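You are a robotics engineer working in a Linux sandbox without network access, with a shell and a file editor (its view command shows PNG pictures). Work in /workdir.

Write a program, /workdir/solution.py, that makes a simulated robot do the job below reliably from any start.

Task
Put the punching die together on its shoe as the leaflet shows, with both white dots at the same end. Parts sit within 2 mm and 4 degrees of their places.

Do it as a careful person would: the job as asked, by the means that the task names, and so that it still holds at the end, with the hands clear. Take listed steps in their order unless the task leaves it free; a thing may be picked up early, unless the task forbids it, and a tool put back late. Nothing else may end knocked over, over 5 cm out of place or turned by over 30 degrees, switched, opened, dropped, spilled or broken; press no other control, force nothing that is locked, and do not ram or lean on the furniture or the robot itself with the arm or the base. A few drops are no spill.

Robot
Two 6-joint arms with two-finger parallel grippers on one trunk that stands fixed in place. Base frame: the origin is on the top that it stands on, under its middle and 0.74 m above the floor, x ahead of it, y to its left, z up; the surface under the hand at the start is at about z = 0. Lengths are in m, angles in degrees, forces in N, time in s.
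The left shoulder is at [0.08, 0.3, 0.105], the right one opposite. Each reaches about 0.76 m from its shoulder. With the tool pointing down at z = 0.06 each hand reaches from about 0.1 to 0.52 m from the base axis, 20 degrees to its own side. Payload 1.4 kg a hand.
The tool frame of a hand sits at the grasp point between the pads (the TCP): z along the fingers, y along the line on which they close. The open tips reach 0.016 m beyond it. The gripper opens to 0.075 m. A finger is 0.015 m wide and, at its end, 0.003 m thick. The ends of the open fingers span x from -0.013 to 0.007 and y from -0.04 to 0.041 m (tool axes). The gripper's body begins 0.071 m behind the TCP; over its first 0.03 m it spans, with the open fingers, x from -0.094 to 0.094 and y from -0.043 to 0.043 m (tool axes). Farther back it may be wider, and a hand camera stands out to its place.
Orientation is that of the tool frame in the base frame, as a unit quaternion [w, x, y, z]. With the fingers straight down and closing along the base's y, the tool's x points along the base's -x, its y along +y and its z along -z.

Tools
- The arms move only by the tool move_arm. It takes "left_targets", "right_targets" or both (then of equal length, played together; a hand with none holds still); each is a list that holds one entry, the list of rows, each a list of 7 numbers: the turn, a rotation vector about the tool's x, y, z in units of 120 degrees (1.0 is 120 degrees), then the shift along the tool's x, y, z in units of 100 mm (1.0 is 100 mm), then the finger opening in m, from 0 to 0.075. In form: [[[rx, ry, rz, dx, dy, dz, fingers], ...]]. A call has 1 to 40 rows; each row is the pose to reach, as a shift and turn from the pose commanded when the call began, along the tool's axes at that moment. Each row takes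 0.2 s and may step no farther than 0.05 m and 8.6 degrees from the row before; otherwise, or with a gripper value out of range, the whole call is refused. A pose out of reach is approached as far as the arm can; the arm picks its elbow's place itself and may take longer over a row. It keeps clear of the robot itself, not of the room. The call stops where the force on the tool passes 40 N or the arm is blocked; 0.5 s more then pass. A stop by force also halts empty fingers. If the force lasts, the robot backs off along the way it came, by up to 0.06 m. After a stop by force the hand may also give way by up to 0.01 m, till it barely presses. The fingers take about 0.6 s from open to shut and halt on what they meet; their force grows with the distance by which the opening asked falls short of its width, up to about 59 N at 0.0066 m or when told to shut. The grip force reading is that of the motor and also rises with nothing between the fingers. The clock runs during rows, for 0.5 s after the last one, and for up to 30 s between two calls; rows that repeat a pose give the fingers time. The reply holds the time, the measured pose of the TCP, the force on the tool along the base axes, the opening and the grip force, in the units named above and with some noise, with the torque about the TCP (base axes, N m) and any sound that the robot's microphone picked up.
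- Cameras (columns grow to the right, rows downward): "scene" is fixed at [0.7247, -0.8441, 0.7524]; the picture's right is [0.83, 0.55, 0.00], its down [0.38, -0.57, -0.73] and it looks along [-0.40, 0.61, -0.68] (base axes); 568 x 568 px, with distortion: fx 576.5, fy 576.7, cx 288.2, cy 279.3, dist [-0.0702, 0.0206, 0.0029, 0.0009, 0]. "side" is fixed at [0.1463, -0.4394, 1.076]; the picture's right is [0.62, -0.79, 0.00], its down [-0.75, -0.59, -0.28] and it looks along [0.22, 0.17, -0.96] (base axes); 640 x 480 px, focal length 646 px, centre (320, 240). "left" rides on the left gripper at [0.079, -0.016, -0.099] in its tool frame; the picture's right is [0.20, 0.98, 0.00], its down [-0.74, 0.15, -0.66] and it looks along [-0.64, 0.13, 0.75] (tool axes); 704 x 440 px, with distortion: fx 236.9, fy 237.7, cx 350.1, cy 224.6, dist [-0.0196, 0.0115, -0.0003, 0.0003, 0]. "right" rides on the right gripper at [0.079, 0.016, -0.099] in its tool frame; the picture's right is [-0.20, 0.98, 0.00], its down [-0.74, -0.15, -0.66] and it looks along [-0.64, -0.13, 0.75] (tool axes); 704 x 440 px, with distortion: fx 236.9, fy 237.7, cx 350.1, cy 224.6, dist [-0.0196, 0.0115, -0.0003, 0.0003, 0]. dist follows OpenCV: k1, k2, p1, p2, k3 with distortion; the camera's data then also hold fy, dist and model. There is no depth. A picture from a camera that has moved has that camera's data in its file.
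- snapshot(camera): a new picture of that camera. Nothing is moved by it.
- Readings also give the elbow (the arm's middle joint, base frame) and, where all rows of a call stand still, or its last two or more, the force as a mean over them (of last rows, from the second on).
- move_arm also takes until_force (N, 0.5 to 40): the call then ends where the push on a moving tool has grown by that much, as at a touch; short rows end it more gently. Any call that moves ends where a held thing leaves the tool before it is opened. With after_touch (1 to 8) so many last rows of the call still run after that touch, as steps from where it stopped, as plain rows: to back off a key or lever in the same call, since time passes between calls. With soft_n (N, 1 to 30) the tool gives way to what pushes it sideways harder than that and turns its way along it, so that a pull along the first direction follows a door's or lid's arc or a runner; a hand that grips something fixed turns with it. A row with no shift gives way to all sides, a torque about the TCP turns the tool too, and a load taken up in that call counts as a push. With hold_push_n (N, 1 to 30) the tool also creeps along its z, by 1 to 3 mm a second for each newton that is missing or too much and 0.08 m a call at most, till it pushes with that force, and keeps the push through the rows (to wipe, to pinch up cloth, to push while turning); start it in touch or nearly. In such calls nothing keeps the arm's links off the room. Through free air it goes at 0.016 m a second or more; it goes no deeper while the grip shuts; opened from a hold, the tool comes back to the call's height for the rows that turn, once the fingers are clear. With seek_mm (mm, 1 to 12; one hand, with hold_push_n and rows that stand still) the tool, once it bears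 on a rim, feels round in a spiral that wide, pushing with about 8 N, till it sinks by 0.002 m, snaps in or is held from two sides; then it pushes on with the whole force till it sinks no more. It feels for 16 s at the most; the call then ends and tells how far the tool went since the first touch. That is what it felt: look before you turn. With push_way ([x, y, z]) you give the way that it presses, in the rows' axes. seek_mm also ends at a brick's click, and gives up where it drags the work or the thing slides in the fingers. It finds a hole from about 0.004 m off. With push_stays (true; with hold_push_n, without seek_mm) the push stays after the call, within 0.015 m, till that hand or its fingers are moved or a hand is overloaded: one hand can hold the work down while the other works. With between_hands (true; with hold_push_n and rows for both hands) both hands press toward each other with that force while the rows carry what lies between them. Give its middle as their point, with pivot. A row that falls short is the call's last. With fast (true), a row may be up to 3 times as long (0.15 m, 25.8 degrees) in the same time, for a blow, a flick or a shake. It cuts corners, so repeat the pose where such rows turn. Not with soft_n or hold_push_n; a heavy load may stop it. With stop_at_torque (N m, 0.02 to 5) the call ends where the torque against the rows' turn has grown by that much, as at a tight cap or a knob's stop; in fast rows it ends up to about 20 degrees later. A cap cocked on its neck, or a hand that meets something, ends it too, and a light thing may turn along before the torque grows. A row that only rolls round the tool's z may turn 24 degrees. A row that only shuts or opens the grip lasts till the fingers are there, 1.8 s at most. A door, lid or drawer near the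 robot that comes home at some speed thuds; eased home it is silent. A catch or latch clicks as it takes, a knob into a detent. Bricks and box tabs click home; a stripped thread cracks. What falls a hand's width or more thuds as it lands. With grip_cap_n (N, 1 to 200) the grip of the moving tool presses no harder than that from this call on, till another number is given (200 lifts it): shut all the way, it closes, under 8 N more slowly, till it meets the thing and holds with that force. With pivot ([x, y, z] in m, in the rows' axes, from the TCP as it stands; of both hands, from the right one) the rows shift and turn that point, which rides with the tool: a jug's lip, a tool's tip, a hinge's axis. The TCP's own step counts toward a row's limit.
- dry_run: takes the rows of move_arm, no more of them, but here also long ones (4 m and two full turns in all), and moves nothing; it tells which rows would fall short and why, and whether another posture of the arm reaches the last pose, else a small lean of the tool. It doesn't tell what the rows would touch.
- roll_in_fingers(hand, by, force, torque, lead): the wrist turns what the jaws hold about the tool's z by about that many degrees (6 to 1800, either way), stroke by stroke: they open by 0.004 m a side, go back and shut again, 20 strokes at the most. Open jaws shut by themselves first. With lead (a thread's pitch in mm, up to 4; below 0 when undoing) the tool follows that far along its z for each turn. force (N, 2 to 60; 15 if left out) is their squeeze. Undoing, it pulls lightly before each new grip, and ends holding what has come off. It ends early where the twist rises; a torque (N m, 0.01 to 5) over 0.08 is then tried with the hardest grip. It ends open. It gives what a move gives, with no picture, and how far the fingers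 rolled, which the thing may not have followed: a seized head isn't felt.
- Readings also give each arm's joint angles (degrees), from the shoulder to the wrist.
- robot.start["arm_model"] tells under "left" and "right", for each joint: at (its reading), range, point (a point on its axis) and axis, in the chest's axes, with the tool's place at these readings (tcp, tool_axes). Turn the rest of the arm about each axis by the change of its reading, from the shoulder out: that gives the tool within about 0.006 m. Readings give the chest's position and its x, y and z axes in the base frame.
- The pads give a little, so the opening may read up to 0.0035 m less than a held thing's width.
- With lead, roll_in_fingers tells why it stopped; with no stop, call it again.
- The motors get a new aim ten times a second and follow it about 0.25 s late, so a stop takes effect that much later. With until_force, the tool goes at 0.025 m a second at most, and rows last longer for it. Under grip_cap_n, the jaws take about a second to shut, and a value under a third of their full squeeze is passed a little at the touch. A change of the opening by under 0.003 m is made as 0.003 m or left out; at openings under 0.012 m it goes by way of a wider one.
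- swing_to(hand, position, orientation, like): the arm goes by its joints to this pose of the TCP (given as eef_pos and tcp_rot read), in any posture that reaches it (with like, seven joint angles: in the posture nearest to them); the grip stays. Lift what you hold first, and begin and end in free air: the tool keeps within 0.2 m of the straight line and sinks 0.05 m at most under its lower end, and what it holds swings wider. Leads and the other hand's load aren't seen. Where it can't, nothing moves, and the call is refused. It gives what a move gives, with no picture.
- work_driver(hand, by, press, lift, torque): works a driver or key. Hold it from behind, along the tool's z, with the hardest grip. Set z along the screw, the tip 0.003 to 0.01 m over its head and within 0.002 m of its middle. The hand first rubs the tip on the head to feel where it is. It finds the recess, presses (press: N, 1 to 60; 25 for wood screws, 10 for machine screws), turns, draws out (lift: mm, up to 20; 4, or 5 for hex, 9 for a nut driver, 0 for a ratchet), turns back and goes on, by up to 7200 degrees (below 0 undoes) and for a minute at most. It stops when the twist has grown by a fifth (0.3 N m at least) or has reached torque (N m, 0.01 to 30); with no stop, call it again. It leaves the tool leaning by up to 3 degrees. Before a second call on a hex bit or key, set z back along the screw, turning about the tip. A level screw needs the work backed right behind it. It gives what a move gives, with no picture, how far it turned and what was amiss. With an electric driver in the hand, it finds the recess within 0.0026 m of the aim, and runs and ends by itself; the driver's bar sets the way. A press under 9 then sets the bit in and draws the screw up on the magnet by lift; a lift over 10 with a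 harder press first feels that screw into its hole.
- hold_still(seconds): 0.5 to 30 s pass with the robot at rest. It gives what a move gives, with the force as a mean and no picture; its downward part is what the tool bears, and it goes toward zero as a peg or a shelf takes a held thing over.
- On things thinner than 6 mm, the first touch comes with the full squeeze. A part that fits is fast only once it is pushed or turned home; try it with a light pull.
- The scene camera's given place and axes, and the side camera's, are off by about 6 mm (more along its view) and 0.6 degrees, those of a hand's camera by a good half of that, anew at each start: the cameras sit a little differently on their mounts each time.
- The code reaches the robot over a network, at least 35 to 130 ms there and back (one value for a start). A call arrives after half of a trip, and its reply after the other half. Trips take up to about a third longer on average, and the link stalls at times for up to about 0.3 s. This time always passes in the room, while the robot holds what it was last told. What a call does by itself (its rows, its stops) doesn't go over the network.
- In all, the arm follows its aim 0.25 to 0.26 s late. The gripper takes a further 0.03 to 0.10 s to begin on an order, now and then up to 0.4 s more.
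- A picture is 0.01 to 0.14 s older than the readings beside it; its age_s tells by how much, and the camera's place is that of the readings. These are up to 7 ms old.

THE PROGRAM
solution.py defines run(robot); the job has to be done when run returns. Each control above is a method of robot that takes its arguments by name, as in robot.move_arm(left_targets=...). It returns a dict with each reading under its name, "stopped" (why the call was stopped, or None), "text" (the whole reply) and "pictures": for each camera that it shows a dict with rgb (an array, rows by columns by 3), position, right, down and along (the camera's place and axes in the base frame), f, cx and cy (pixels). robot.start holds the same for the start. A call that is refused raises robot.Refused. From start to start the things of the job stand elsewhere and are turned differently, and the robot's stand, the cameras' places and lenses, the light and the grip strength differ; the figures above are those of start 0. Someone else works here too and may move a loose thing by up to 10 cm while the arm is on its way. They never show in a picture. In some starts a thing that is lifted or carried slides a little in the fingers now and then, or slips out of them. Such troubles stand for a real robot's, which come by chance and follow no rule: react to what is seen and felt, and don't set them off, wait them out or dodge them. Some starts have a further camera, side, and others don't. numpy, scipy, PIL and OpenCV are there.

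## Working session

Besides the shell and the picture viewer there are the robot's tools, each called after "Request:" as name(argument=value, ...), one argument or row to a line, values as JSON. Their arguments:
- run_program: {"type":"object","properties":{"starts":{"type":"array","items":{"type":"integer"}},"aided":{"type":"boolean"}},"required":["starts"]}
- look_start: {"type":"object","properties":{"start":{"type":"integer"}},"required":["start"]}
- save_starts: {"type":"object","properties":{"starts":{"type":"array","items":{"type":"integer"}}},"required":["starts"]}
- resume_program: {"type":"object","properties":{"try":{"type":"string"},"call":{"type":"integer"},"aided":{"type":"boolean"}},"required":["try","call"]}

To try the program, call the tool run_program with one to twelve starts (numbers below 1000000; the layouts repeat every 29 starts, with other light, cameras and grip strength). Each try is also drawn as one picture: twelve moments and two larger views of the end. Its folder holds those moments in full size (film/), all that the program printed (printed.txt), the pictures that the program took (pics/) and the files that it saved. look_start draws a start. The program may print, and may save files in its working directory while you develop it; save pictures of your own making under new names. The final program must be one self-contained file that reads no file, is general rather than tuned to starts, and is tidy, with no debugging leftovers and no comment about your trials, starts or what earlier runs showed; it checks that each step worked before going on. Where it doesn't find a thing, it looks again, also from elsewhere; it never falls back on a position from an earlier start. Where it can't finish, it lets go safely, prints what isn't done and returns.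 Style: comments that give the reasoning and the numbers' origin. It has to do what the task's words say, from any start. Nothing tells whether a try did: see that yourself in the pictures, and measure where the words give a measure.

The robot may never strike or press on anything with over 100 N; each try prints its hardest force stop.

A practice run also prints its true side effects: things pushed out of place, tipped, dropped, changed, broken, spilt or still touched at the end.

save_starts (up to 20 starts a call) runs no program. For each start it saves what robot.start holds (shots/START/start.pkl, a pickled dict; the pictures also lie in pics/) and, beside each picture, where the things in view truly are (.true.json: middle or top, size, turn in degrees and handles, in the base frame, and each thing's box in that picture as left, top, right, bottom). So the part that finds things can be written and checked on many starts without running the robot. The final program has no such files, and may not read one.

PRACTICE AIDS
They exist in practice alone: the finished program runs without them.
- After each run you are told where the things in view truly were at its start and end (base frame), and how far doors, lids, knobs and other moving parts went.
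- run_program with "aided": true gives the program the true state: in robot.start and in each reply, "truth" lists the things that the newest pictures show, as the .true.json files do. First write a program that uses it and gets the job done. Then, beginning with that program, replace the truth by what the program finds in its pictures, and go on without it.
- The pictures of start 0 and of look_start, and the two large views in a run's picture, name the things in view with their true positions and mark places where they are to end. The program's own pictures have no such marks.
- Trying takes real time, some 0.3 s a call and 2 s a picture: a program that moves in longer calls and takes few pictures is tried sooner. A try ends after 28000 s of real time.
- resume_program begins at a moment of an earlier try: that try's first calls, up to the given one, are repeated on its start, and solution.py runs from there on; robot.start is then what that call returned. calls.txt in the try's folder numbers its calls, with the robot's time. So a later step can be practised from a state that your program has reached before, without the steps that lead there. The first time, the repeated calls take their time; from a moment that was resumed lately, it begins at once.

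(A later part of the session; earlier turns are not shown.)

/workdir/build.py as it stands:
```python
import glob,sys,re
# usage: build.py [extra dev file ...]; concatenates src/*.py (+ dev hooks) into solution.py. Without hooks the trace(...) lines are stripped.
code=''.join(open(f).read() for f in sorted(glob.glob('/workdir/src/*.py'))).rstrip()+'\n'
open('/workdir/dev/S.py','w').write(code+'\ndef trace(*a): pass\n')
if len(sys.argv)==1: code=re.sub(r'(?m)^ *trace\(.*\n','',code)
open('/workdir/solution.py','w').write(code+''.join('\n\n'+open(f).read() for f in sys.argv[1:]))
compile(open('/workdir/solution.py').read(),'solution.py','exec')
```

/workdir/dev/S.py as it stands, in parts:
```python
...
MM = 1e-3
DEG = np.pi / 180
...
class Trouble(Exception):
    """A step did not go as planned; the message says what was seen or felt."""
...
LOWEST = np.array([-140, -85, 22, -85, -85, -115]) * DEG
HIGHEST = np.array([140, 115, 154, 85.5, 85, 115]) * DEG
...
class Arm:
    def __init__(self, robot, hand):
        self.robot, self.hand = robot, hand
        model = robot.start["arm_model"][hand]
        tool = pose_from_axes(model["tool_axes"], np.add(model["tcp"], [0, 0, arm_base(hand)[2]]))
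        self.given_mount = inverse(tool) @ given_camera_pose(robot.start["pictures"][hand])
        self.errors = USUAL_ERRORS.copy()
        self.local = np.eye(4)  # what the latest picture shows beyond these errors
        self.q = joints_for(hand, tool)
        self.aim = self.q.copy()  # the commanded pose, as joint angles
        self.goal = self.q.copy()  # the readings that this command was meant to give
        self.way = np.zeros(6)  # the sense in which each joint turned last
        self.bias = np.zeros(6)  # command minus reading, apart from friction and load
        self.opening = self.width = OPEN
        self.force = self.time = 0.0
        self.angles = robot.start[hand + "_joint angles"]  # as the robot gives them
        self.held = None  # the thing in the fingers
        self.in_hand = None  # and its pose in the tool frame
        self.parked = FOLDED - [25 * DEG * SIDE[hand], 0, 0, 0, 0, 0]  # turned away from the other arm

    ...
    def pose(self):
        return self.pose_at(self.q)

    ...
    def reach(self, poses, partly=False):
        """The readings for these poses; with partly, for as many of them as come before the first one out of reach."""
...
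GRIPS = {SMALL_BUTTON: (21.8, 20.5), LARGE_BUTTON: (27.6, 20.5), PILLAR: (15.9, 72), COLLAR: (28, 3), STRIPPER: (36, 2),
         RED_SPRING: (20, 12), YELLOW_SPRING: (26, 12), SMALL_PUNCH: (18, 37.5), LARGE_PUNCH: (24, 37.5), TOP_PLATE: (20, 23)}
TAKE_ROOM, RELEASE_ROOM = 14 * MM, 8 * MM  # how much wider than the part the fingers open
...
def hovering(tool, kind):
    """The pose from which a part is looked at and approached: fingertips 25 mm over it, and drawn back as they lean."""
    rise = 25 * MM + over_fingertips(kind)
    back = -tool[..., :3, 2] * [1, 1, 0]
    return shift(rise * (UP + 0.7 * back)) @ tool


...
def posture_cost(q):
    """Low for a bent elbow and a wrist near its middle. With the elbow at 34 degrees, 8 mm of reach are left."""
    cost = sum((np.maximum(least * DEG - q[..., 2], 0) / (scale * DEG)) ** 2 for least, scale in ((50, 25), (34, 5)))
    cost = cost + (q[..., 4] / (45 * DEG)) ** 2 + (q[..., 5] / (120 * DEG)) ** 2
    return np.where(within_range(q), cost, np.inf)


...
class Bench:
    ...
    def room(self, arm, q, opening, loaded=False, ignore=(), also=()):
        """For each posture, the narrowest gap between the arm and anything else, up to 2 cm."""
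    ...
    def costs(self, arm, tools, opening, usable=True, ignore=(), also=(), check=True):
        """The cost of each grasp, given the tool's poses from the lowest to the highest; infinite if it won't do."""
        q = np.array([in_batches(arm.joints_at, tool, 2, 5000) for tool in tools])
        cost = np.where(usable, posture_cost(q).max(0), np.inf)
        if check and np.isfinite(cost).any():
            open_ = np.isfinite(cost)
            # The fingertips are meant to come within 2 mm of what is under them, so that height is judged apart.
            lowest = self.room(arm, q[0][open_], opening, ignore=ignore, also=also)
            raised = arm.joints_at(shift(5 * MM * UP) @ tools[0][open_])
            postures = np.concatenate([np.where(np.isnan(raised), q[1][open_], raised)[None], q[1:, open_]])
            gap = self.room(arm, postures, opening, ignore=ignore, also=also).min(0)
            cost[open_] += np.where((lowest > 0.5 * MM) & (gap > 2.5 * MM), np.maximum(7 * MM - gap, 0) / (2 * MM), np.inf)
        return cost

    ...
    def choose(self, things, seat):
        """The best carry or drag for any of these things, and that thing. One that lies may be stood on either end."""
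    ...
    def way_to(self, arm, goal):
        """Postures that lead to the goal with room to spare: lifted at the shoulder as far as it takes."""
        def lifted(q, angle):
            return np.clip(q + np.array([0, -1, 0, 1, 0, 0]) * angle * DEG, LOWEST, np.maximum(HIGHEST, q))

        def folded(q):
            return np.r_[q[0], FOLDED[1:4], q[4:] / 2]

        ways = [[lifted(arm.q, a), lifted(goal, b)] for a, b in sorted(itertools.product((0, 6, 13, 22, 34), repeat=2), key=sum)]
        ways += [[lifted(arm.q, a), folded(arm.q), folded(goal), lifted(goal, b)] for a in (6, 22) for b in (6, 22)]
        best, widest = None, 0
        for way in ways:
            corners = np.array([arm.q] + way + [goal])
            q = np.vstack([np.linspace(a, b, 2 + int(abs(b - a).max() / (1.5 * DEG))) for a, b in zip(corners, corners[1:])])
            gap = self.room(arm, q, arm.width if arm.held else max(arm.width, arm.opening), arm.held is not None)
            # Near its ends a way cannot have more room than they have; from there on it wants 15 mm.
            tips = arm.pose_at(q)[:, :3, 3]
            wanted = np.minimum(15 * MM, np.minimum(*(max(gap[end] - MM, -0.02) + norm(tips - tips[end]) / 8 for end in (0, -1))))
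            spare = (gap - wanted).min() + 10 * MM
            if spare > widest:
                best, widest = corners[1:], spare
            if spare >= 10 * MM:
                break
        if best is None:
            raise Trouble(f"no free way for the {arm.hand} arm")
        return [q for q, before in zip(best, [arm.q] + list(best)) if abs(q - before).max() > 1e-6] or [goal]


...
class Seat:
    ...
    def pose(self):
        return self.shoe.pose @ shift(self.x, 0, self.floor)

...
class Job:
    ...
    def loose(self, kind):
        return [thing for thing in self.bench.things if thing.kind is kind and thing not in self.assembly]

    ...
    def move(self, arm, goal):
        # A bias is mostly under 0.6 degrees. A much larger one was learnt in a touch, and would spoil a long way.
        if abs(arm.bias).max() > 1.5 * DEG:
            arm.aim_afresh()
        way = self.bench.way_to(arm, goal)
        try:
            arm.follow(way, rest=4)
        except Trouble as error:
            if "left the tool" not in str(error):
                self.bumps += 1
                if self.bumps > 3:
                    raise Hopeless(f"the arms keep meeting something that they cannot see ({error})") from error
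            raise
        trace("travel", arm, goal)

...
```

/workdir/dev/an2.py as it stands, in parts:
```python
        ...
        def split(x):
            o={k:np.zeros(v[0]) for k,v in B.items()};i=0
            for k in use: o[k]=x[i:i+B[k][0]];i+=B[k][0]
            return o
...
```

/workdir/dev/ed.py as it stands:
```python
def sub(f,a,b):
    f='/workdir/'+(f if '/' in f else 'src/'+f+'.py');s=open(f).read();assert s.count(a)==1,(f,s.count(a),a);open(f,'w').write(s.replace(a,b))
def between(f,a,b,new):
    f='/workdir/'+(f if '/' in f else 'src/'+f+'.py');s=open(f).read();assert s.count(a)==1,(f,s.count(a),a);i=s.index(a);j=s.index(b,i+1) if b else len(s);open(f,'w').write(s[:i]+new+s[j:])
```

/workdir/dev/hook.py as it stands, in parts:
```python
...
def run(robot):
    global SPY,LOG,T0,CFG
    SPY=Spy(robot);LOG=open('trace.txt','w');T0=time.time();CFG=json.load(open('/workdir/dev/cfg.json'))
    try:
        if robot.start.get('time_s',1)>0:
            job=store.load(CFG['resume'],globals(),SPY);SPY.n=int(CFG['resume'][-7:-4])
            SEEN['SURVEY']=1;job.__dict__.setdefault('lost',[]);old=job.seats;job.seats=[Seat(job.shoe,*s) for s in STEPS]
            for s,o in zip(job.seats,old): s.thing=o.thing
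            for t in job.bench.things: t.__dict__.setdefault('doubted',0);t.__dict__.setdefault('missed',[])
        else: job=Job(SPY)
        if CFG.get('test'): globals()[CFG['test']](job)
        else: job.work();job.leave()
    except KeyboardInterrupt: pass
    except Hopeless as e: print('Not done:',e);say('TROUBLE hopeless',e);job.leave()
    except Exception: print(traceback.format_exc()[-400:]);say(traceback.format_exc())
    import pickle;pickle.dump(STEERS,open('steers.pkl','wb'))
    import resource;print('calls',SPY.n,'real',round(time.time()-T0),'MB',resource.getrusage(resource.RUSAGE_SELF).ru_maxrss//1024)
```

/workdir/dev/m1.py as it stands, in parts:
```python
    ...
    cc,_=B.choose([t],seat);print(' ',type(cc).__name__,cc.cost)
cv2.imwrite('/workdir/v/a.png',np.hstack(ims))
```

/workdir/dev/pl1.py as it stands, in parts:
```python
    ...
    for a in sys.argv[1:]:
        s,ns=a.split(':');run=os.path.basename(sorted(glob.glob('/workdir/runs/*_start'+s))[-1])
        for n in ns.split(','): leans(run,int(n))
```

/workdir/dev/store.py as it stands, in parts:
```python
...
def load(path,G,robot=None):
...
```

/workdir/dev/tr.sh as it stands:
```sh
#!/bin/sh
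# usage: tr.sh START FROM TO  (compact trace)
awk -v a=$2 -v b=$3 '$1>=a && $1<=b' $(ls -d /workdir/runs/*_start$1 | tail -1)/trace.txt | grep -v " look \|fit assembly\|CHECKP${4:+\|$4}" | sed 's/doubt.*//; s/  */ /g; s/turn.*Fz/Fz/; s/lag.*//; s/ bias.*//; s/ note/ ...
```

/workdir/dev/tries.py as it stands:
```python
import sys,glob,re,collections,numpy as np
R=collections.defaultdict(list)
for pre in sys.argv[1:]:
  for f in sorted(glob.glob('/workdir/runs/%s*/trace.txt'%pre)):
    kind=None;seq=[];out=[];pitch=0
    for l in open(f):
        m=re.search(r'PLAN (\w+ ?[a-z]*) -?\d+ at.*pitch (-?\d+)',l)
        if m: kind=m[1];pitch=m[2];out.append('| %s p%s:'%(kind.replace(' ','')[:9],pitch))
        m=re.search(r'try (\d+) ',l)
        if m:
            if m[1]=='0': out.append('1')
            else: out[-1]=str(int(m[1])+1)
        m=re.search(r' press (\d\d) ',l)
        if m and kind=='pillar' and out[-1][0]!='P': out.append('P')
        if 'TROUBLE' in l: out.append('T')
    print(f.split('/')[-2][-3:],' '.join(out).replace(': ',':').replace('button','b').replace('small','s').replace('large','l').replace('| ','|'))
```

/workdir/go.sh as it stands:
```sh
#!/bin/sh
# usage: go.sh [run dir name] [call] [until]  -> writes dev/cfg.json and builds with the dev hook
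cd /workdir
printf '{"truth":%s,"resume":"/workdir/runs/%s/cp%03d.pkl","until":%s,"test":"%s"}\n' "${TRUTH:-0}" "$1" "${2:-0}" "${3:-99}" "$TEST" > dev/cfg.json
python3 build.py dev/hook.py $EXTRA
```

```bash
cd /workdir && ./go.sh none 0 && cd dev && cat q1.py && cat > w1.py <<'EOF'
import sys;sys.path[:0]=['/workdir','/workdir/dev']
import S,store,time
from S import *
np.set_printoptions(precision=0,suppress=True,linewidth=200)
job=store.load('/workdir/runs/034_start424/cp208.pkl',vars(S))
for a in job.arms: a.__dict__.setdefault('dead_ends',[])
seat=next(s for s in job.seats if not s.thing)
for k in range(3):
    c,t=job.bench.choose(job.loose(seat.kind),seat)
    arm=c.arm;goal=arm.reach(hovering(t.pose@c.taken,t.kind));arm.opening=GRIPS[t.kind][0]*MM+TAKE_ROOM
    print(arm.hand,'cost %.1f'%c.cost,c.spot is not None,arm.q/DEG,goal/DEG,'room',job.bench.room(arm,goal[None],arm.opening)/MM)
    for an in (0,6,13,22,34): print(an,job.bench.room(arm,(goal+np.array([0,-1,0,1,0,0])*an*DEG)[None],arm.opening)/MM,end=' ')
    t0=time.time()
    try: print(np.array(job.bench.way_to(arm,goal))/DEG,time.time()-t0);break
    except Trouble as e: print(e,time.time()-t0)
EOF
python3 w1.py
```

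```text
import sys,time,resource,signal,traceback
import S,store
from S import *
job=store.load(sys.argv[1],vars(S))
seat=next(s for s in job.seats if not s.thing)
def alarm(*a): raise KeyboardInterrupt
signal.signal(signal.SIGALRM,alarm);signal.alarm(200)
t=time.time()
try:
    c,th=job.bench.choose(job.loose(seat.kind),seat)
    print(seat.kind.name,type(c).__name__,c.cost,getattr(c,'spot',None))
except KeyboardInterrupt: traceback.print_exc()
print('s',time.time()-t,'MB',resource.getrusage(resource.RUSAGE_SELF).ru_maxrss/1024)
left cost 3.7 False [-26.   0.  97.  70.   1.   5.] [-82.  41.  66.  81.   6. -44.] room [11.]
0 [11.] 6 [-9.] 13 [-32.] 22 [-18.] 34 [1.] no free way for the left arm 0.34026026725769043
left cost 3.7 False [-26.   0.  97.  70.   1.   5.] [-82.  41.  66.  81.   6. -44.] room [11.]
0 [11.] 6 [-9.] 13 [-32.] 22 [-18.] 34 [1.] no free way for the left arm 0.33992981910705566
left cost 3.7 False [-26.   0.  97.  70.   1.   5.] [-82.  41.  66.  81.   6. -44.] room [11.]
0 [11.] 6 [-9.] 13 [-32.] 22 [-18.] 34 [1.] no free way for the left arm 0.3408041000366211
```

```bash
cd /workdir/dev && cat > x2.py <<'EOF'
from ed import *
sub('70_plan', '''        """Postures that lead to the goal with room to spare: lifted at the shoulder as far as it takes."""''',
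'''        """Postures that lead to the goal with room to spare: lifted at the shoulder as far as it takes.

        Close to the trunk that may not do, and detours are tried at random.
        """''')
sub('70_plan', '''        best, widest = None, 0
        for way in ways:''', '''        detours = np.random.default_rng(0).normal(0, np.array([18, 8, 10, 10, 0, 10]) * DEG, (4, len(ways), 2, 6))
        ways += list(np.clip([[way[0], way[-1]] for way in ways] + detours, LOWEST, HIGHEST).reshape(-1, 2, 6))
        best, widest = None, 0
        for way in ways:''')
sub('70_plan', '''corners = np.array([arm.q] + way + [goal])''', '''corners = np.vstack([arm.q, way, goal])''')
sub('70_plan', '''        if best is None:
            raise Trouble(f"no free way''', '''        if best is None:
            arm.dead_ends.append(goal)
            raise Trouble(f"no free way''')
sub('70_plan', '''        cost = np.where(usable, posture_cost(q).max(0), np.inf)
''', '''        cost = np.where(usable, posture_cost(q).max(0), np.inf)
        for dead_end in arm.dead_ends:
            cost = cost + 10 * (abs(q - dead_end)[..., :4].max(-1) < 15 * DEG).any(0)
''')
sub('40_arm', '''        self.parked = ''', '''        self.dead_ends = []  # postures to which no free way was found
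        self.parked = ''')
sub('dev/hook.py', '''            for t in job.bench.things: t.__dict__''', '''            for a in job.arms: a.__dict__.setdefault('dead_ends',[])
            for t in job.bench.things: t.__dict__''')
EOF
python3 x2.py; cd ..; ./go.sh none 0; cd dev; python3 w1.py; sed -i 's/try: print(np.array(job.bench.way_to(arm,goal))\/DEG,time.time()-t0);break/try: print(np.array(job.bench.way_to(arm,goal))\/DEG,time.time()-t0);arm.dead_ends.append(goal)/' w1.py; python3 w1.py | tail -9
```

```text
left cost 3.7 False [-26.   0.  97.  70.   1.   5.] [-82.  41.  66.  81.   6. -44.] room [11.]
0 [11.] 6 [-9.] 13 [-32.] 22 [-18.] 34 [1.] [[  4. -26. 108.  86.   1.   9.]
 [-71.  40.  51.  86.   6. -46.]
 [-82.  41.  66.  81.   6. -44.]] 0.5339350700378418
left cost 3.7 False [-26.   0.  97.  70.   1.   5.] [-82.  41.  66.  81.   6. -44.] room [11.]
0 [11.] 6 [-9.] 13 [-32.] 22 [-18.] 34 [1.] [[  4. -26. 108.  86.   1.   9.]
 [-71.  40.  51.  86.   6. -46.]
 [-82.  41.  66.  81.   6. -44.]] 0.5405449867248535
right cost 4.3 False [-25. -15.  82.  81.  -0.   0.] [ 85. -31. 144.  39. -19. -31.] room [8.]
0 [8.] 6 [-8.] 13 [-20.] 22 [-31.] 34 [-29.] [[ 85. -31. 144.  39. -19. -31.]] 0.01370096206665039
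left cost 4.4 False [-26.   0.  97.  70.   1.   5.] [-79.  32.  82.  71.   9. -71.] room [15.]
0 [15.] 6 [5.] 13 [-18.] 22 [-36.] 34 [5.] [[-26.  -6.  97.  76.   1.   5.]
 [-79.  32.  82.  71.   9. -71.]] 0.030732154846191406
```

```bash
cd /workdir/dev && cat > x2.py <<'EOF'
from ed import *
sub('80_job', '''                self.bumps += 1
''', '''                arm.dead_ends.append(goal)
                self.bumps += 1
''')
sub('40_arm', "# postures to which no free way was found", "# postures that it could not get to")
EOF
python3 x2.py; cd ..; for s in 416 418 419 422 423 425 432; do grep -B1 "TROUBLE" runs/034_start$s/trace.txt | grep -v "^--" | sed 's/doubt.*//; s/  */ /g' | cut -c1-120 | sed "s/^/$s: /"; done; grep -h "fit lean" runs/034*/trace.txt | sed 's/doubt.*//; s/  */ /g; s/\] \[.*//' | paste - - | cut -c1-130; dev/tr.sh 422 325 365 'search\|fit best\|inhand\|earlier\|aside\|down\|swung' | cut -c1-140 | grep -A6 "PLAN large" | head -24
```

```text
416: 54 note aim afresh [-0.02 0.03 0. -0. -0.11 -0.03]
416: 54 TROUBLE stopped in row 7 (left hand): the held thing left the tool; the commanded pose is now the measured one | widt
422: 218 fit loose stripper plate sup 0.07 n 184 x [-0.0 0.0 -2.6] [9.4 3.3 -0.0] 0.00 
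422: 218 TROUBLE the stripper plate is not where it was | width 50.2 tool [382 439 52]
422: 337 glide z32.9 rtz [1.3 0.6 -0.2] turn [0.0 -0.5 0.2] eq [0.2 -0.2 -0.1 -0.2 0.1 0.2] Fz -2
422: 337 TROUBLE no free way for the left arm | width 22.6 tool [152 305 86]
423: 165 fit loose collar sup 0.05 n 127 x [-0.0 -0.0 0.0] [-9.0 -4.6 -0.2] -0.03 
423: 165 TROUBLE the collar is not where it was | width 42.0 tool [530 -203 59]
425: 224 note aim afresh [ 0.03 -0.05 0.47 -0. -0.02 0. ]
425: 224 TROUBLE stopped in row 5 (right hand): the held thing left the tool; the commanded pose is now the measured one | wi
432: 196 fit loose collar sup 0.06 n 116 x [0.0 -0.0 0.0] [-4.2 -10.0 0.2] -0.00 
432: 196 TROUBLE the collar is not where it was | width 42.0 tool [138 -153 60]
388 fit lean pillar sup 0.68 n 59 x [-0.3 0.2 0.0	388 fit lean pillar sup 0.50 n 73 x [-0.4 0.0 -0.0
420 fit lean pillar sup 0.61 n 42 x [0.2 0.4 0.0	420 fit lean pillar sup 0.58 n 74 x [-0.2 0.0 0.0
363 fit lean pillar sup 0.70 n 59 x [-0.0 0.5 0.0	363 fit lean pillar sup 0.57 n 71 x [-0.0 0.0 0.0
397 fit lean pillar sup 0.61 n 68 x [0.1 0.1 -0.0	397 fit lean pillar sup 0.59 n 65 x [-0.4 -0.5 0.0
368 fit lean pillar sup 0.49 n 67 x [0.3 0.2 -0.0	368 fit lean pillar sup 0.63 n 65 x [-0.3 0.2 -0.0
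364 fit lean pillar sup 0.74 n 58 x [0.1 0.4 0.0	364 fit lean pillar sup 0.76 n 17 x [0.2 0.0 0.0
430 fit lean pillar sup 0.43 n 71 x [0.2 -0.0 0.0	430 fit lean pillar sup 0.60 n 61 x [0.0 -0.1 0.0
329 PLAN large punch 25 at [0.13 0.29] left cost 18.3 pitch -35 drop 0 t 815
330 travel left [23 1 129 81 7 -9] err [-1.2 -1.4 -0.4]
331 fit loose large punch sup 0.94 n 61  [-0.4 -0.7 0.0] 0.01 
333 glide z48.3 rtz [-0.6 -0.7 -0.2] Fz -0
334 push z43.6 rtz [0.0 -0.3 0.4] Fz 1
335 width 22.6 of 24.0
336 fit loose large punch sup 0.95 n 40  [-0.2 0.2 -0.1] -0.04 
--
346 PLAN large punch 25 at [0.16 0.44] left cost 0.1 pitch 10 drop 0 t 847
347 travel left [55 -22 129 60 -5 -10] err [0.4 -0.4 0.9]
348 fit loose large punch sup 0.80 n 105  [0.8 -0.2 -0.5] -0.24 
350 glide z47.3 rtz [0.0 0.0 0.1] Fz 2
351 push z42.3 rtz [0.6 0.9 -0.2] Fz 2
352 width 22.4 of 24.0
353 fit loose large punch sup 0.73 n 97  [-0.4 0.2 -0.4] -0.14 
```

```bash
cd /workdir && ./go.sh 034_start424 208 7 && python3 -c "import solution"
```

```text
(no output)
```

Request:
resume_program(
  try="034_start424",
  call=208,
)

```text
start 424: the program ran to its end; ended at 600 s after 112 calls; force stops 0; side effects: none; picture: runs/035_start424/film.png
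truly, at the start (base frame, m): die shoe middle [0.37, 0.122, 0.012], turned -42.0 degrees; guide pillar middle [0.566, 0.396, 0.06], turned -135.0 degrees; spacer collar middle [0.053, -0.085, 0.007], turned 107.0 degrees; guide pillar middle [0.525, 0.356, 0.06], turned -135.0 degrees; spacer collar middle [0.206, 0.057, 0.007], turned -56.0 degrees; small die button middle [0.303, 0.029, 0.014], turned -177.0 degrees; red die spring middle [0.08, 0.097, 0.014], turned 159.0 degrees; small punch middle [0.399, 0.332, 0.023], turned 144.0 degrees; large die button middle [0.16, 0.092, 0.014], turned 3.0 degrees; yellow die spring middle [0.104, -0.113, 0.014], turned -25.0 degrees; large punch middle [0.332, 0.309, 0.023], turned -53.0 degrees; stripper plate middle [0.576, 0.252, 0.006], turned -166.0 degrees; top plate middle [0.238, -0.131, 0.023], turned 31.0 degrees; strip stock carton middle [0.247, -0.431, 0.035], turned -139.0 degrees; leaflet middle [0.633, 0.007, 0.133], turned -144.0 degrees
truly, at the end (base frame, m): die shoe middle [0.37, 0.122, 0.012], turned -42.0 degrees; guide pillar middle [0.425, 0.072, 0.061], turned -178.0 degrees; spacer collar middle [0.425, 0.072, 0.031], turned -4.0 degrees; guide pillar middle [0.316, 0.172, 0.061], turned -162.0 degrees; spacer collar middle [0.316, 0.172, 0.031], turned -30.0 degrees; small die button middle [0.352, 0.139, 0.019], turned -160.0 degrees; red die spring middle [0.08, 0.097, 0.014], turned 159.0 degrees; small punch middle [0.399, 0.332, 0.023], turned 144.0 degrees; large die button middle [0.389, 0.105, 0.019], turned 37.0 degrees; yellow die spring middle [0.104, -0.113, 0.014], turned -25.0 degrees; large punch middle [0.332, 0.309, 0.023], turned -53.0 degrees; stripper plate middle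 [0.37, 0.122, 0.044], turned -42.0 degrees; top plate middle [0.238, -0.131, 0.023], turned 31.0 degrees; strip stock carton middle [0.247, -0.431, 0.035], turned -139.0 degrees; leaflet middle [0.633, 0.007, 0.133], turned -144.0 degrees
calls 320 real 316 MB 268
```

```bash
cd /workdir && dev/tr.sh 424 208 320 'search\|fit \|inhand\|earlier\|aside\|down\|swung\|push\|glide\|held off' | cut -c1-150 | head -40; ./go.sh none 0
```

```text
208 PLAN collar 74 at [0.04 -0.08] left cost 3.7 pitch -10 drop 0 t 2
210 travel left [-82 41 66 81 6 -44] err [-0.9 -1.2 -2.1]
215 width 26.4 of 28.0
219 travel left [-41 29 64 85 -10 110] err [-0.4 0.6 -1.5]
225 try 0 offset [0. 0.] tried [0.49 1. ] deep 1.0
226 depth [0.29] off [1.07 1.04]
231 try 1 offset [-0.15 -0.45] tried [0.53 0.74] deep 1.0
232 depth [-0.16] off [0.9 0.98]
237 try 2 offset [-0.15 -0.6 ] tried [0.47 0.51] deep 1.0
238 depth [0.1] off [0.75 0.74]
243 try 3 offset [-0.15 -0.75] tried [0.66 0.78] deep 4.1
244 depth [3.43] off [-0.53 0.09]
252 press 1 z31.9 F [1 -1 3] 
255 proud 0.4 lean 0.1 support 0.79
255 PLAN stripper plate 0 at [0.57 0.24] left cost 5.0 pitch 20 drop 0 relay [0.25 0.33] t 145
257 travel left [-7 50 49 64 -8 -21] err [2.5 0.1 1.7]
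262 width 35.9 of 36.0
266 travel left [17 -13 131 66 19 96] err [0.7 2.3 -0.8]
267 slid 1 stripper plate [0.1 -0.1 -0.1] [0.2 -0.0 -3.5] ev [16 139 131 32 121] sup 0.86 n 201
271 PLAN stripper plate 0 at [0.25 0.33] left cost 0.6 pitch 5 drop 0 t 181
274 travel left [18 -14 132 63 -6 -84] err [2.1 0.4 -0.4]
279 width 35.9 of 36.0
283 travel left [-30 27 65 85 0 11] err [-1.0 -0.8 0.7]
284 slid 1 stripper plate [-0.1 -1.7 -0.3] [-0.2 0.1 -4.7] ev [45 117 114 31 104] sup 0.82 n 180
284 TROUBLE out of the left arm's reach | width 35.6 tool [367 118 150]
287 STOPPED stopped in row 11 (left hand): the held thing left the tool; the commanded pose is now the measured one
287 KEY stopped in row 11 (left hand) the held thing left the tool; the commanded pose is now the measured one
288 aim afresh [-0.01 0.05 -0.03 0.01 0. -0. ]
288 TROUBLE stopped in row 11 (left hand): the held thing left the tool; the commanded pose is now the measured one | width 0.0 to
292 travel left [-63 -7 111 68 -5 -27] err [-0.7 1.5 -0.1]
295 travel left [-31 -18 121 58 13 31] err [1.0 0.4 0.3]
296 PLAN stripper plate 0 at [0.26 0.05] left cost 0.1 pitch 10 drop 0 t 238
297 travel left [-48 12 106 53 -2 -9] err [0.6 -1.8 0.9]
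302 width 35.9 of 36.0
305 travel left [-30 21 73 78 2 11] err [2.9 -0.8 -0.7]
311 try 0 offset [0. 0. 0. 0.] tried [-0.27 -0.03] deep 6.9
312 depth [6.52 7.16] off [-0.27 -1. -0.27 -0.73]
320 proud 0.5 lean 0.1 support 0.88
```

Request:
run_program(
  starts=[411,413,417,420,421,426,427,428],
)

```text
start 411: the program ran to its end; ended at 841 s after 445 calls; force stops 0; side effects: none; picture: runs/036_start411/film.png
truly, at the start (base frame, m): die shoe middle [0.385, 0.101, 0.012], turned -34.0 degrees; guide pillar middle [0.566, 0.396, 0.06], turned -135.0 degrees; spacer collar middle [0.222, 0.201, 0.007], turned 107.0 degrees; guide pillar middle [0.525, 0.356, 0.06], turned -135.0 degrees; spacer collar middle [0.18, -0.066, 0.007], turned -39.0 degrees; small die button middle [0.445, 0.187, 0.014], turned -110.0 degrees; red die spring middle [0.109, 0.015, 0.014], turned -36.0 degrees; small punch middle [0.458, 0.243, 0.023], turned -61.0 degrees; large die button middle [0.298, -0.013, 0.014], turned 10.0 degrees; yellow die spring middle [0.194, -0.006, 0.014], turned 69.0 degrees; large punch middle [0.406, 0.259, 0.023], turned -3.0 degrees; stripper plate middle [0.635, 0.299, 0.006], turned 80.0 degrees; top plate middle [0.213, -0.18, 0.023], turned -148.0 degrees; strip stock carton middle [0.247, -0.431, 0.035], turned -139.0 degrees; leaflet middle [0.538, -0.096, 0.133], turned -134.0 degrees
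truly, at the end (base frame, m): die shoe middle [0.385, 0.101, 0.012], turned -34.0 degrees; guide pillar middle [0.446, 0.059, 0.061], turned -179.0 degrees; spacer collar middle [0.446, 0.059, 0.031], turned 85.0 degrees; guide pillar middle [0.323, 0.142, 0.061], turned -179.0 degrees; spacer collar middle [0.323, 0.142, 0.031], turned -4.0 degrees; small die button middle [0.364, 0.115, 0.019], turned -124.0 degrees; red die spring middle [0.363, 0.115, 0.06], turned 21.0 degrees; large die button middle [0.405, 0.087, 0.019], turned 26.0 degrees; yellow die spring middle [0.404, 0.086, 0.06], turned 107.0 degrees; large punch middle [0.405, 0.086, 0.062], turned -27.0 degrees; stripper plate middle [0.384, 0.1, 0.044], turned -34.0 degrees; top plate middle [0.384, 0.1, 0.108], turned -34.0 degrees; strip stock carton middle [0.247, -0.431, 0.035], turned -139.0 degrees
calls 445 real 1136 MB 324

start 413: the program ran to its end; ended at 739 s after 391 calls; force stops 0; side effects: none; picture: runs/036_start413/film.png
truly, at the start (base frame, m): die shoe middle [0.39, 0.134, 0.012], turned -128.0 degrees; guide pillar middle [0.566, 0.396, 0.06], turned -135.0 degrees; spacer collar middle [0.209, -0.052, 0.007], turned 145.0 degrees; guide pillar middle [0.525, 0.356, 0.06], turned -135.0 degrees; spacer collar middle [0.069, 0.041, 0.007], turned 47.0 degrees; small die button middle [0.264, 0.135, 0.014], turned 70.0 degrees; red die spring middle [0.09, -0.132, 0.014], turned 67.0 degrees; small punch middle [0.295, 0.353, 0.023], turned 1.0 degrees; large die button middle [0.2, 0.03, 0.014], turned 162.0 degrees; yellow die spring middle [0.12, 0.134, 0.014], turned 148.0 degrees; large punch middle [0.274, 0.24, 0.023], turned 136.0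 degrees; stripper plate middle [0.65, 0.303, 0.006], turned -105.0 degrees; top plate middle [0.279, -0.095, 0.023], turned -135.0 degrees; strip stock carton middle [0.247, -0.431, 0.035], turned -139.0 degrees; leaflet middle [0.496, -0.119, 0.133], turned -141.0 degrees
truly, at the end (base frame, m): die shoe middle [0.39, 0.134, 0.012], turned -128.0 degrees; guide pillar middle [0.345, 0.075, 0.061], turned 176.0 degrees; spacer collar middle [0.436, 0.192, 0.031], turned -164.0 degrees; guide pillar middle [0.436, 0.192, 0.061], turned -164.0 degrees; spacer collar middle [0.345, 0.075, 0.031], turned 159.0 degrees; small die button middle [0.406, 0.153, 0.019], turned 93.0 degrees; red die spring middle [0.405, 0.153, 0.06], turned 90.0 degrees; small punch middle [0.406, 0.153, 0.062], turned -28.0 degrees; large die button middle [0.375, 0.114, 0.019], turned -166.0 degrees; yellow die spring middle [0.375, 0.113, 0.06], turned -169.0 degrees; stripper plate middle [0.39, 0.133, 0.044], turned -128.0 degrees; top plate middle [0.39, 0.133, 0.108], turned -128.0 degrees; strip stock carton middle [0.247, -0.431, 0.035], turned -139.0 degrees; leaflet middle [0.496, -0.119, 0.133], turned -141.0 degrees
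calls 391 real 923 MB 323

start 417: the program ran to its end; ended at 882 s after 477 calls; force stops 0; side effects: none; picture: runs/036_start417/film.png
truly, at the start (base frame, m): die shoe middle [0.405, -0.137, 0.012], turned -108.0 degrees; guide pillar middle [0.17, 0.0, 0.06], turned -45.0 degrees; spacer collar middle [0.548, -0.225, 0.007], turned -99.0 degrees; guide pillar middle [0.21, -0.04, 0.06], turned -45.0 degrees; spacer collar middle [0.496, -0.371, 0.007], turned 108.0 degrees; small die button middle [0.503, -0.286, 0.014], turned 51.0 degrees; red die spring middle [0.542, -0.501, 0.014], turned -23.0 degrees; small punch middle [0.305, -0.043, 0.023], turned -17.0 degrees; large die button middle [0.792, -0.265, 0.014], turned 160.0 degrees; yellow die spring middle [0.426, -0.349, 0.014], turned -113.0 degrees; large punch middle [0.19, -0.292, 0.023], turned -32.0 degrees; stripper plate middle [0.324, 0.142, 0.006], turned 0.0 degrees; top plate middle [0.635, -0.345, 0.023], turned -72.0 degrees; spotting blue tin middle [0.339, 0.339, 0.03], turned -45.0 degrees; leaflet middle [0.622, -0.004, 0.133], turned -37.0 degrees
truly, at the end (base frame, m): die shoe middle [0.405, -0.137, 0.012], turned -108.0 degrees; guide pillar middle [0.383, -0.208, 0.061], turned -103.0 degrees; spacer collar middle [0.427, -0.066, 0.031], turned -76.0 degrees; guide pillar middle [0.427, -0.067, 0.061], turned -73.0 degrees; spacer collar middle [0.383, -0.208, 0.031], turned 131.0 degrees; small die button middle [0.413, -0.113, 0.019], turned 84.0 degrees; red die spring middle [0.412, -0.113, 0.06], turned 49.0 degrees; small punch middle [0.412, -0.113, 0.062], turned -54.0 degrees; large die button middle [0.398, -0.161, 0.019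], turned -176.0 degrees; yellow die spring middle [0.397, -0.161, 0.06], turned -81.0 degrees; large punch middle [0.397, -0.161, 0.062], turned 10.0 degrees; stripper plate middle [0.405, -0.137, 0.044], turned -108.0 degrees; top plate middle [0.405, -0.137, 0.108], turned -108.0 degrees; spotting blue tin middle [0.339, 0.339, 0.03], turned -45.0 degrees
calls 477 real 1139 MB 303

start 420: the program ran to its end; ended at 770 s after 413 calls; force stops 0; side effects: none; picture: runs/036_start420/film.png
truly, at the start (base frame, m): die shoe middle [0.401, 0.121, 0.012], turned -135.0 degrees; guide pillar middle [0.566, 0.396, 0.06], turned -135.0 degrees; spacer collar middle [0.289, 0.021, 0.007], turned 1.0 degrees; guide pillar middle [0.525, 0.356, 0.06], turned -135.0 degrees; spacer collar middle [0.441, -0.018, 0.007], turned 31.0 degrees; small die button middle [0.207, 0.17, 0.014], turned 6.0 degrees; red die spring middle [0.238, 0.202, 0.014], turned -54.0 degrees; small punch middle [0.598, 0.356, 0.023], turned 13.0 degrees; large die button middle [0.338, 0.2, 0.014], turned -97.0 degrees; yellow die spring middle [0.267, -0.042, 0.014], turned -130.0 degrees; large punch middle [0.455, 0.383, 0.023], turned -37.0 degrees; stripper plate middle [0.681, 0.265, 0.006], turned -92.0 degrees; top plate middle [0.201, -0.117, 0.023], turned -25.0 degrees; strip stock carton middle [0.247, -0.431, 0.035], turned -139.0 degrees; leaflet middle [0.564, -0.106, 0.133], turned -136.0 degrees
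truly, at the end (base frame, m): die shoe middle [0.401, 0.12, 0.012], turned -135.0 degrees; guide pillar middle [0.349, 0.069, 0.061], turned -179.0 degrees; spacer collar middle [0.454, 0.173, 0.031], turned 36.0 degrees; guide pillar middle [0.454, 0.173, 0.061], turned -160.0 degrees; spacer collar middle [0.349, 0.069, 0.031], turned 23.0 degrees; small die button middle [0.419, 0.138, 0.019], turned 31.0 degrees; red die spring middle [0.419, 0.138, 0.06], turned -68.0 degrees; small punch middle [0.419, 0.138, 0.062], turned -12.0 degrees; large die button middle [0.383, 0.103, 0.019], turned -113.0 degrees; yellow die spring middle [0.383, 0.103, 0.06], turned -94.0 degrees; large punch middle [0.383, 0.104, 0.062], turned -83.0 degrees; stripper plate middle [0.401, 0.121, 0.044], turned -135.0 degrees; top plate middle [0.401, 0.121, 0.108], turned 45.0 degrees; strip stock carton middle [0.247, -0.431, 0.035], turned -139.0 degrees
calls 413 real 973 MB 325

start 421: the program ran to its end; ended at 782 s after 426 calls; force stops 0; side effects: none; picture: runs/036_start421/film.png
truly, at the start (base frame, m): die shoe middle [0.405, -0.166, 0.012], turned 137.0 degrees; guide pillar middle [0.099, 0.071, 0.06], turned -45.0 degrees; spacer collar middle [0.409, -0.038, 0.007], turned -137.0 degrees; guide pillar middle [0.139, 0.03, 0.06], turned -45.0 degrees; spacer collar middle [0.708, -0.239, 0.007], turned 15.0 degrees; small die button middle [0.369, 0.015, 0.014], turned -9.0 degrees; red die spring middle [0.35, -0.413, 0.014], turned 59.0 degrees; small punch middle [0.064, -0.038, 0.023], turned 175.0 degrees; large die button middle [0.454, -0.437, 0.014], turned -28.0 degrees; yellow die spring middle [0.463, -0.525, 0.014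], turned 15.0 degrees; large punch middle [0.285, -0.232, 0.023], turned -8.0 degrees; stripper plate middle [0.212, 0.167, 0.006], turned -103.0 degrees; top plate middle [0.591, -0.296, 0.023], turned -32.0 degrees; spotting blue tin middle [0.269, 0.41, 0.03], turned -45.0 degrees; leaflet middle [0.622, 0.027, 0.133], turned -44.0 degrees
truly, at the end (base frame, m): die shoe middle [0.405, -0.167, 0.012], turned 137.0 degrees; guide pillar middle [0.459, -0.217, 0.061], turned -107.0 degrees; spacer collar middle [0.459, -0.217, 0.031], turned -159.0 degrees; guide pillar middle [0.351, -0.116, 0.061], turned -88.0 degrees; spacer collar middle [0.351, -0.116, 0.031], turned 44.0 degrees; small die button middle [0.424, -0.184, 0.019], turned -44.0 degrees; red die spring middle [0.424, -0.184, 0.06], turned 116.0 degrees; small punch middle [0.424, -0.183, 0.062], turned 42.0 degrees; large die button middle [0.387, -0.15, 0.019], turned 19.0 degrees; yellow die spring middle [0.387, -0.149, 0.06], turned 63.0 degrees; large punch middle [0.387, -0.149, 0.062], turned -1.0 degrees; stripper plate middle [0.405, -0.166, 0.044], turned 137.0 degrees; top plate middle [0.405, -0.166, 0.108], turned -43.0 degrees; spotting blue tin middle [0.269, 0.41, 0.03], turned -45.0 degrees
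calls 426 real 966 MB 327

start 426: the program ran to its end; ended at 830 s after 425 calls; force stops 0; side effects: none; picture: runs/036_start426/film.png
truly, at the start (base frame, m): die shoe middle [0.492, -0.135, 0.012], turned 138.0 degrees; guide pillar middle [0.17, 0.0, 0.06], turned -45.0 degrees; spacer collar middle [0.497, -0.404, 0.007], turned -115.0 degrees; guide pillar middle [0.21, -0.04, 0.06], turned -45.0 degrees; spacer collar middle [0.367, -0.156, 0.007], turned 131.0 degrees; small die button middle [0.472, -0.574, 0.014], turned -113.0 degrees; red die spring middle [0.417, -0.318, 0.014], turned 115.0 degrees; small punch middle [0.173, -0.054, 0.023], turned -27.0 degrees; large die button middle [0.39, -0.478, 0.014], turned -78.0 degrees; yellow die spring middle [0.591, -0.569, 0.014], turned -163.0 degrees; large punch middle [0.304, -0.156, 0.023], turned 145.0 degrees; stripper plate middle [0.308, -0.353, 0.006], turned -17.0 degrees; top plate middle [0.672, -0.491, 0.023], turned 140.0 degrees; spotting blue tin middle [0.339, 0.339, 0.03], turned -45.0 degrees; leaflet middle [0.572, 0.047, 0.133], turned -46.0 degrees
truly, at the end (base frame, m): die shoe middle [0.492, -0.135, 0.012], turned 138.0 degrees; guide pillar middle [0.437, -0.086, 0.061], turned -87.0 degrees; spacer collar middle [0.547, -0.185, 0.031], turned -86.0 degrees; guide pillar middle [0.547, -0.185, 0.061], turned -85.0 degrees; spacer collar middle [0.437, -0.086, 0.031], turned 130.0 degrees; small die button middle [0.511, -0.152, 0.019], turned -71.0 degrees; red die spring middle [0.51, -0.152, 0.06], turned 145.0 degrees; small punch middle [0.51, -0.152, 0.062], turned -78.0 degrees; large die button middle [0.473, -0.119, 0.019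], turned -19.0 degrees; yellow die spring middle [0.473, -0.119, 0.06], turned -113.0 degrees; large punch middle [0.473, -0.119, 0.062], turned 144.0 degrees; stripper plate middle [0.492, -0.135, 0.044], turned 138.0 degrees; top plate middle [0.492, -0.135, 0.108], turned 138.0 degrees; spotting blue tin middle [0.339, 0.339, 0.03], turned -45.0 degrees
calls 425 real 1059 MB 318

start 427: the program ran to its end; ended at 918 s after 487 calls; force stops 0; side effects: none; picture: runs/036_start427/film.png
truly, at the start (base frame, m): die shoe middle [0.373, -0.096, 0.012], turned 19.0 degrees; guide pillar middle [0.099, 0.071, 0.06], turned -45.0 degrees; spacer collar middle [0.381, -0.369, 0.007], turned 82.0 degrees; guide pillar middle [0.139, 0.03, 0.06], turned -45.0 degrees; spacer collar middle [0.73, -0.206, 0.007], turned -93.0 degrees; small die button middle [0.476, -0.32, 0.014], turned -163.0 degrees; red die spring middle [0.587, -0.388, 0.014], turned 111.0 degrees; small punch middle [0.152, -0.129, 0.023], turned 19.0 degrees; large die button middle [0.484, -0.413, 0.014], turned -158.0 degrees; yellow die spring middle [0.219, -0.25, 0.014], turned 110.0 degrees; large punch middle [0.158, -0.233, 0.023], turned -78.0 degrees; stripper plate middle [0.242, 0.174, 0.006], turned 8.0 degrees; top plate middle [0.59, -0.216, 0.023], turned -45.0 degrees; spotting blue tin middle [0.269, 0.41, 0.03], turned -45.0 degrees; leaflet middle [0.571, 0.03, 0.133], turned -43.0 degrees
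truly, at the end (base frame, m): die shoe middle [0.373, -0.096, 0.012], turned 19.0 degrees; guide pillar middle [0.443, -0.072, 0.061], turned -105.0 degrees; spacer collar middle [0.303, -0.121, 0.031], turned 130.0 degrees; guide pillar middle [0.303, -0.121, 0.061], turned -84.0 degrees; spacer collar middle [0.443, -0.072, 0.031], turned -94.0 degrees; red die spring middle [0.348, -0.104, 0.06], turned 159.0 degrees; small punch middle [0.348, -0.104, 0.062], turned 2.0 degrees; large die button middle [0.396, -0.088, 0.019], turned -118.0 degrees; yellow die spring middle [0.396, -0.087, 0.06], turned 151.0 degrees; large punch middle [0.396, -0.088, 0.062], turned -49.0 degrees; stripper plate middle [0.372, -0.096, 0.044], turned 19.0 degrees; top plate middle [0.373, -0.097, 0.108], turned 20.0 degrees; spotting blue tin middle [0.269, 0.41, 0.03], turned -45.0 degrees
calls 487 real 1200 MB 325

start 428: the program ran to its end; ended at 838 s after 425 calls; force stops 0; side effects: none; picture: runs/036_start428/film.png
truly, at the start (base frame, m): die shoe middle [0.377, -0.111, 0.012], turned -99.0 degrees; guide pillar middle [0.099, 0.071, 0.06], turned -45.0 degrees; spacer collar middle [0.478, -0.235, 0.007], turned -144.0 degrees; guide pillar middle [0.139, 0.03, 0.06], turned -45.0 degrees; spacer collar middle [0.75, -0.3, 0.007], turned 46.0 degrees; small die button middle [0.476, -0.305, 0.014], turned 118.0 degrees; red die spring middle [0.621, -0.196, 0.014], turned 104.0 degrees; small punch middle [0.135, -0.144, 0.023], turned -68.0 degrees; large die button middle [0.585, -0.238, 0.014], turned 68.0 degrees; yellow die spring middle [0.563, -0.378, 0.014], turned -51.0 degrees; large punch middle [0.212, -0.191, 0.023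], turned -160.0 degrees; stripper plate middle [0.2, 0.15, 0.006], turned 92.0 degrees; top plate middle [0.457, -0.473, 0.023], turned 133.0 degrees; spotting blue tin middle [0.269, 0.41, 0.03], turned -45.0 degrees; leaflet middle [0.595, 0.057, 0.133], turned -48.0 degrees
truly, at the end (base frame, m): die shoe middle [0.377, -0.111, 0.012], turned -99.0 degrees; guide pillar middle [0.389, -0.038, 0.061], turned -85.0 degrees; spacer collar middle [0.389, -0.037, 0.031], turned -112.0 degrees; guide pillar middle [0.365, -0.183, 0.061], turned -92.0 degrees; spacer collar middle [0.365, -0.183, 0.031], turned 69.0 degrees; small die button middle [0.381, -0.086, 0.02], turned 149.0 degrees; red die spring middle [0.381, -0.086, 0.06], turned 123.0 degrees; small punch middle [0.381, -0.086, 0.062], turned -98.0 degrees; large die button middle [0.373, -0.135, 0.019], turned 89.0 degrees; yellow die spring middle [0.372, -0.136, 0.06], turned 3.0 degrees; large punch middle [0.373, -0.136, 0.062], turned -169.0 degrees; stripper plate middle [0.377, -0.111, 0.044], turned -99.0 degrees; top plate middle [0.376, -0.11, 0.108], turned -99.0 degrees; spotting blue tin middle [0.269, 0.41, 0.03], turned -45.0 degrees
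calls 425 real 1032 MB 327
```

```bash
cd /workdir; rm -rf src_v9; cp -r src src_v9; cat > dev/fin.py <<'EOF'
# usage: fin.py START .. : crops of the pictures taken before the top plate is fetched and after it is let go
import sys,glob,json,cv2,numpy as np
ims=[]
for s in sys.argv[1:]:
    d=sorted(glob.glob('/workdir/runs/*_start'+s))[-1]
    f=sorted((p for p in glob.glob(d+'/pics/*.png') if 'left' in p or 'right' in p),key=lambda p:int(p.split('/')[-1].split('_')[0]))[-1]
    im=cv2.imread(f)[::-1,::-1][130:400,200:500]
    ims.append(cv2.putText(np.ascontiguousarray((255*(im/255.)**.8).astype(np.uint8)),s,(4,16),0,.5,(0,255,255),1))
ims+=[ims[0]*0]*(-len(ims)%4 if len(ims)>4 else 0)
cv2.imwrite('/workdir/v/a.png',np.vstack([np.hstack(ims[i:i+4]) for i in range(0,len(ims),4)]))
EOF
python3 dev/fin.py 411 413 427; python3 dev/tries.py 036 | cut -c1-260; for s in 411 413 417 420 421 426 427 428; do grep -B1 "TROUBLE" runs/036_start$s/trace.txt | grep -v "^--" | sed 's/doubt.*//; s/  */ /g' | cut -c1-100 | sed "s/^/$s: /"; done
```

```text
411 |sbutt p10:1 |lbutt p10:1 |pillar p15:2 |pillar p25:3 |collar p15:1 |collar p15:1 |stripperp p30:1 |redspring p10:1 |yellowspr p10:1 |spunc p10:1 3 |lpunc p10:1 4 |topplate p15:1
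413 |sbutt p10:1 |lbutt p10:1 |pillar p15:1 |pillar p25:1 |collar p15:1 |collar p35:1 |stripperp p30:1 |redspring p10:2 |yellowspr p5:1 |spunc p10:1 1 |lpunc p10:1 1 |topplate p10:1
417 |sbutt p10:1 |lbutt p45:|lbutt p10:1 |pillar p15:1 T |pillar p15:1 |pillar p10:1 |collar p15:1 |collar p15:1 |stripperp p5:|stripperp p10:1 |redspring p20:2 |yellowspr p10:1 |spunc p10:1 1 |lpunc p5:1 1 |topplate p30:1
420 |sbutt p10:1 |lbutt p10:1 |pillar p20:1 |pillar p25:1 |collar p15:1 |collar p15:1 |stripperp p35:|stripperp p15:1 |redspring p10:1 |yellowspr p10:1 |spunc p25:1 1 |lpunc p10:1 1 |topplate p15:1
421 |sbutt p10:1 |lbutt p10:1 |pillar p10:2 |pillar p10:1 |collar p15:1 |collar p45:|collar p15:1 |stripperp p10:1 |redspring p10:1 |yellowspr p10:2 |spunc p35:1 2 |lpunc p10:1 1 |topplate p20:T |topplate p20:1
426 |sbutt p15:T |sbutt p15:4 |lbutt p10:1 |pillar p25:1 |pillar p15:1 |collar p25:1 |collar p15:1 |stripperp p-15:1 |redspring p15:1 |yellowspr p35:|yellowspr p10:1 |spunc p20:1 1 |lpunc p15:1 1 |topplate p45:|topplate p25:1
427 |sbutt p10:1 |lbutt p10:1 |pillar p10:1 |pillar p15:3 |collar p15:1 |collar p40:|collar p15:1 |stripperp p20:T |stripperp p5:1 |redspring p20:1 |yellowspr p10:2 |spunc p10:2 1 |lpunc p5:1 1 |topplate p20:1
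428 |sbutt p10:2 |lbutt p20:1 |pillar p15:2 |pillar p10:2 |collar p15:1 |collar p30:1 |stripperp p5:|stripperp p10:1 |redspring p30:1 |yellowspr p20:1 |spunc p10:1 1 |lpunc p10:1 1 |topplate p15:1
417: 194 note pillar False [ 0.33 -0.42 16.1 ] 0.8
417: 194 TROUBLE the pillar is not in its hole | width 15.2 tool [427 -68 113]
421: 391 note aim afresh [ 0.02 0.07 -0.01 0.21 0.08 0. ]
421: 391 TROUBLE stopped in row 10 (right hand): the held thing left the tool; the commanded pose is now 
426: 53 note aim afresh [ 0.01 -0.02 0.26 0. -0. -0.03]
426: 53 TROUBLE stopped in row 6 (right hand): the held thing left the tool; the commanded pose is now th
427: 311 note aim afresh [-0.05 -0.02 0. 0. -0.1 -0.01]
427: 311 TROUBLE stopped in row 8 (right hand): the held thing left the tool; the commanded pose is now t
```

View /workdir/v/a.png

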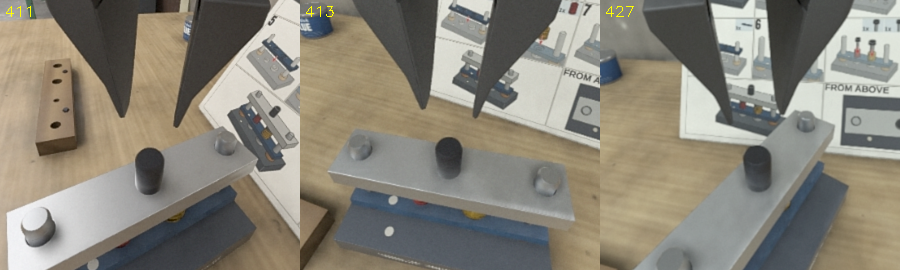

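```bash
cd /workdir && for f in runs/02[2345]_*/trace.txt runs/03*/trace.txt; do awk -v f=$(echo $f | cut -d/ -f2) '/PLAN/{p=$3" "$4} /held off/{h=$1} /TROUBLE.*left the tool/{sub(/.*tool \[/,"[",$0); print f, p, "calls after grip:", n-h+0, $0} {n=$1}' $f; done | cut -c1-90; echo; for f in runs/025_*/trace.txt runs/03*/trace.txt; do grep -h "note slid [124]" $f; done | awk '{print $5}' | sort | uniq -c; cat > dev/fin.py <<'EOF'
# usage: fin.py START[:k] .. : crop of the k-th last hand picture (7 = before the top plate is fetched, 1 = after it is let go)
import sys,glob,json,cv2,numpy as np
ims=[]
for a in sys.argv[1:]:
    s,k=(a+':7').split(':')[:2]
    d=sorted(glob.glob('/workdir/runs/*_start'+s))[-1]
    f=sorted((p for p in glob.glob(d+'/pics/*.png') if 'left' in p or 'right' in p),key=lambda p:int(p.split('/')[-1].split('_')[0]))[-int(k)]
    im=cv2.imread(f)[::-1,::-1][190:440,210:490]
    ims.append(cv2.putText(np.ascontiguousarray((255*(im/255.)**.8).astype(np.uint8)),a,(4,16),0,.5,(0,255,255),1))
ims+=[ims[0]*0]*(-len(ims)%4 if len(ims)>4 else 0)
cv2.imwrite('/workdir/v/a.png',np.vstack([np.hstack(ims[i:i+4]) for i in range(0,len(ims),4)]))
EOF
python3 dev/fin.py 411 413 427
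```

```text
022_start40 relay drag calls after grip: 0 [736 -271 31]
023_start305 small punch calls after grip: -318 [398 -194 68]
025_start362 large button calls after grip: -90 [330 204 72]
025_start363 collar 74 calls after grip: -227 [264 -468 61]
025_start363 stripper plate calls after grip: -270 [288 92 97]
025_start376 collar 74 calls after grip: -305 [336 -537 47]
025_start376 stripper plate calls after grip: -349 [145 180 48]
034_start416 small button calls after grip: 2 [207 -160 69]
034_start424 large button calls after grip: 2 [155 96 71]
034_start425 stripper plate calls after grip: 3 [305 115 134]
035_start424 stripper plate calls after grip: 8 [249 59 59]
036_start421 top plate calls after grip: 2 [580 -302 87]
036_start426 small button calls after grip: 2 [466 -567 67]
036_start427 stripper plate calls after grip: 2 [225 176 58]

      1 collar
     33 pillar
      4 small
      6 stripper
     11 top
      1 yellow
```

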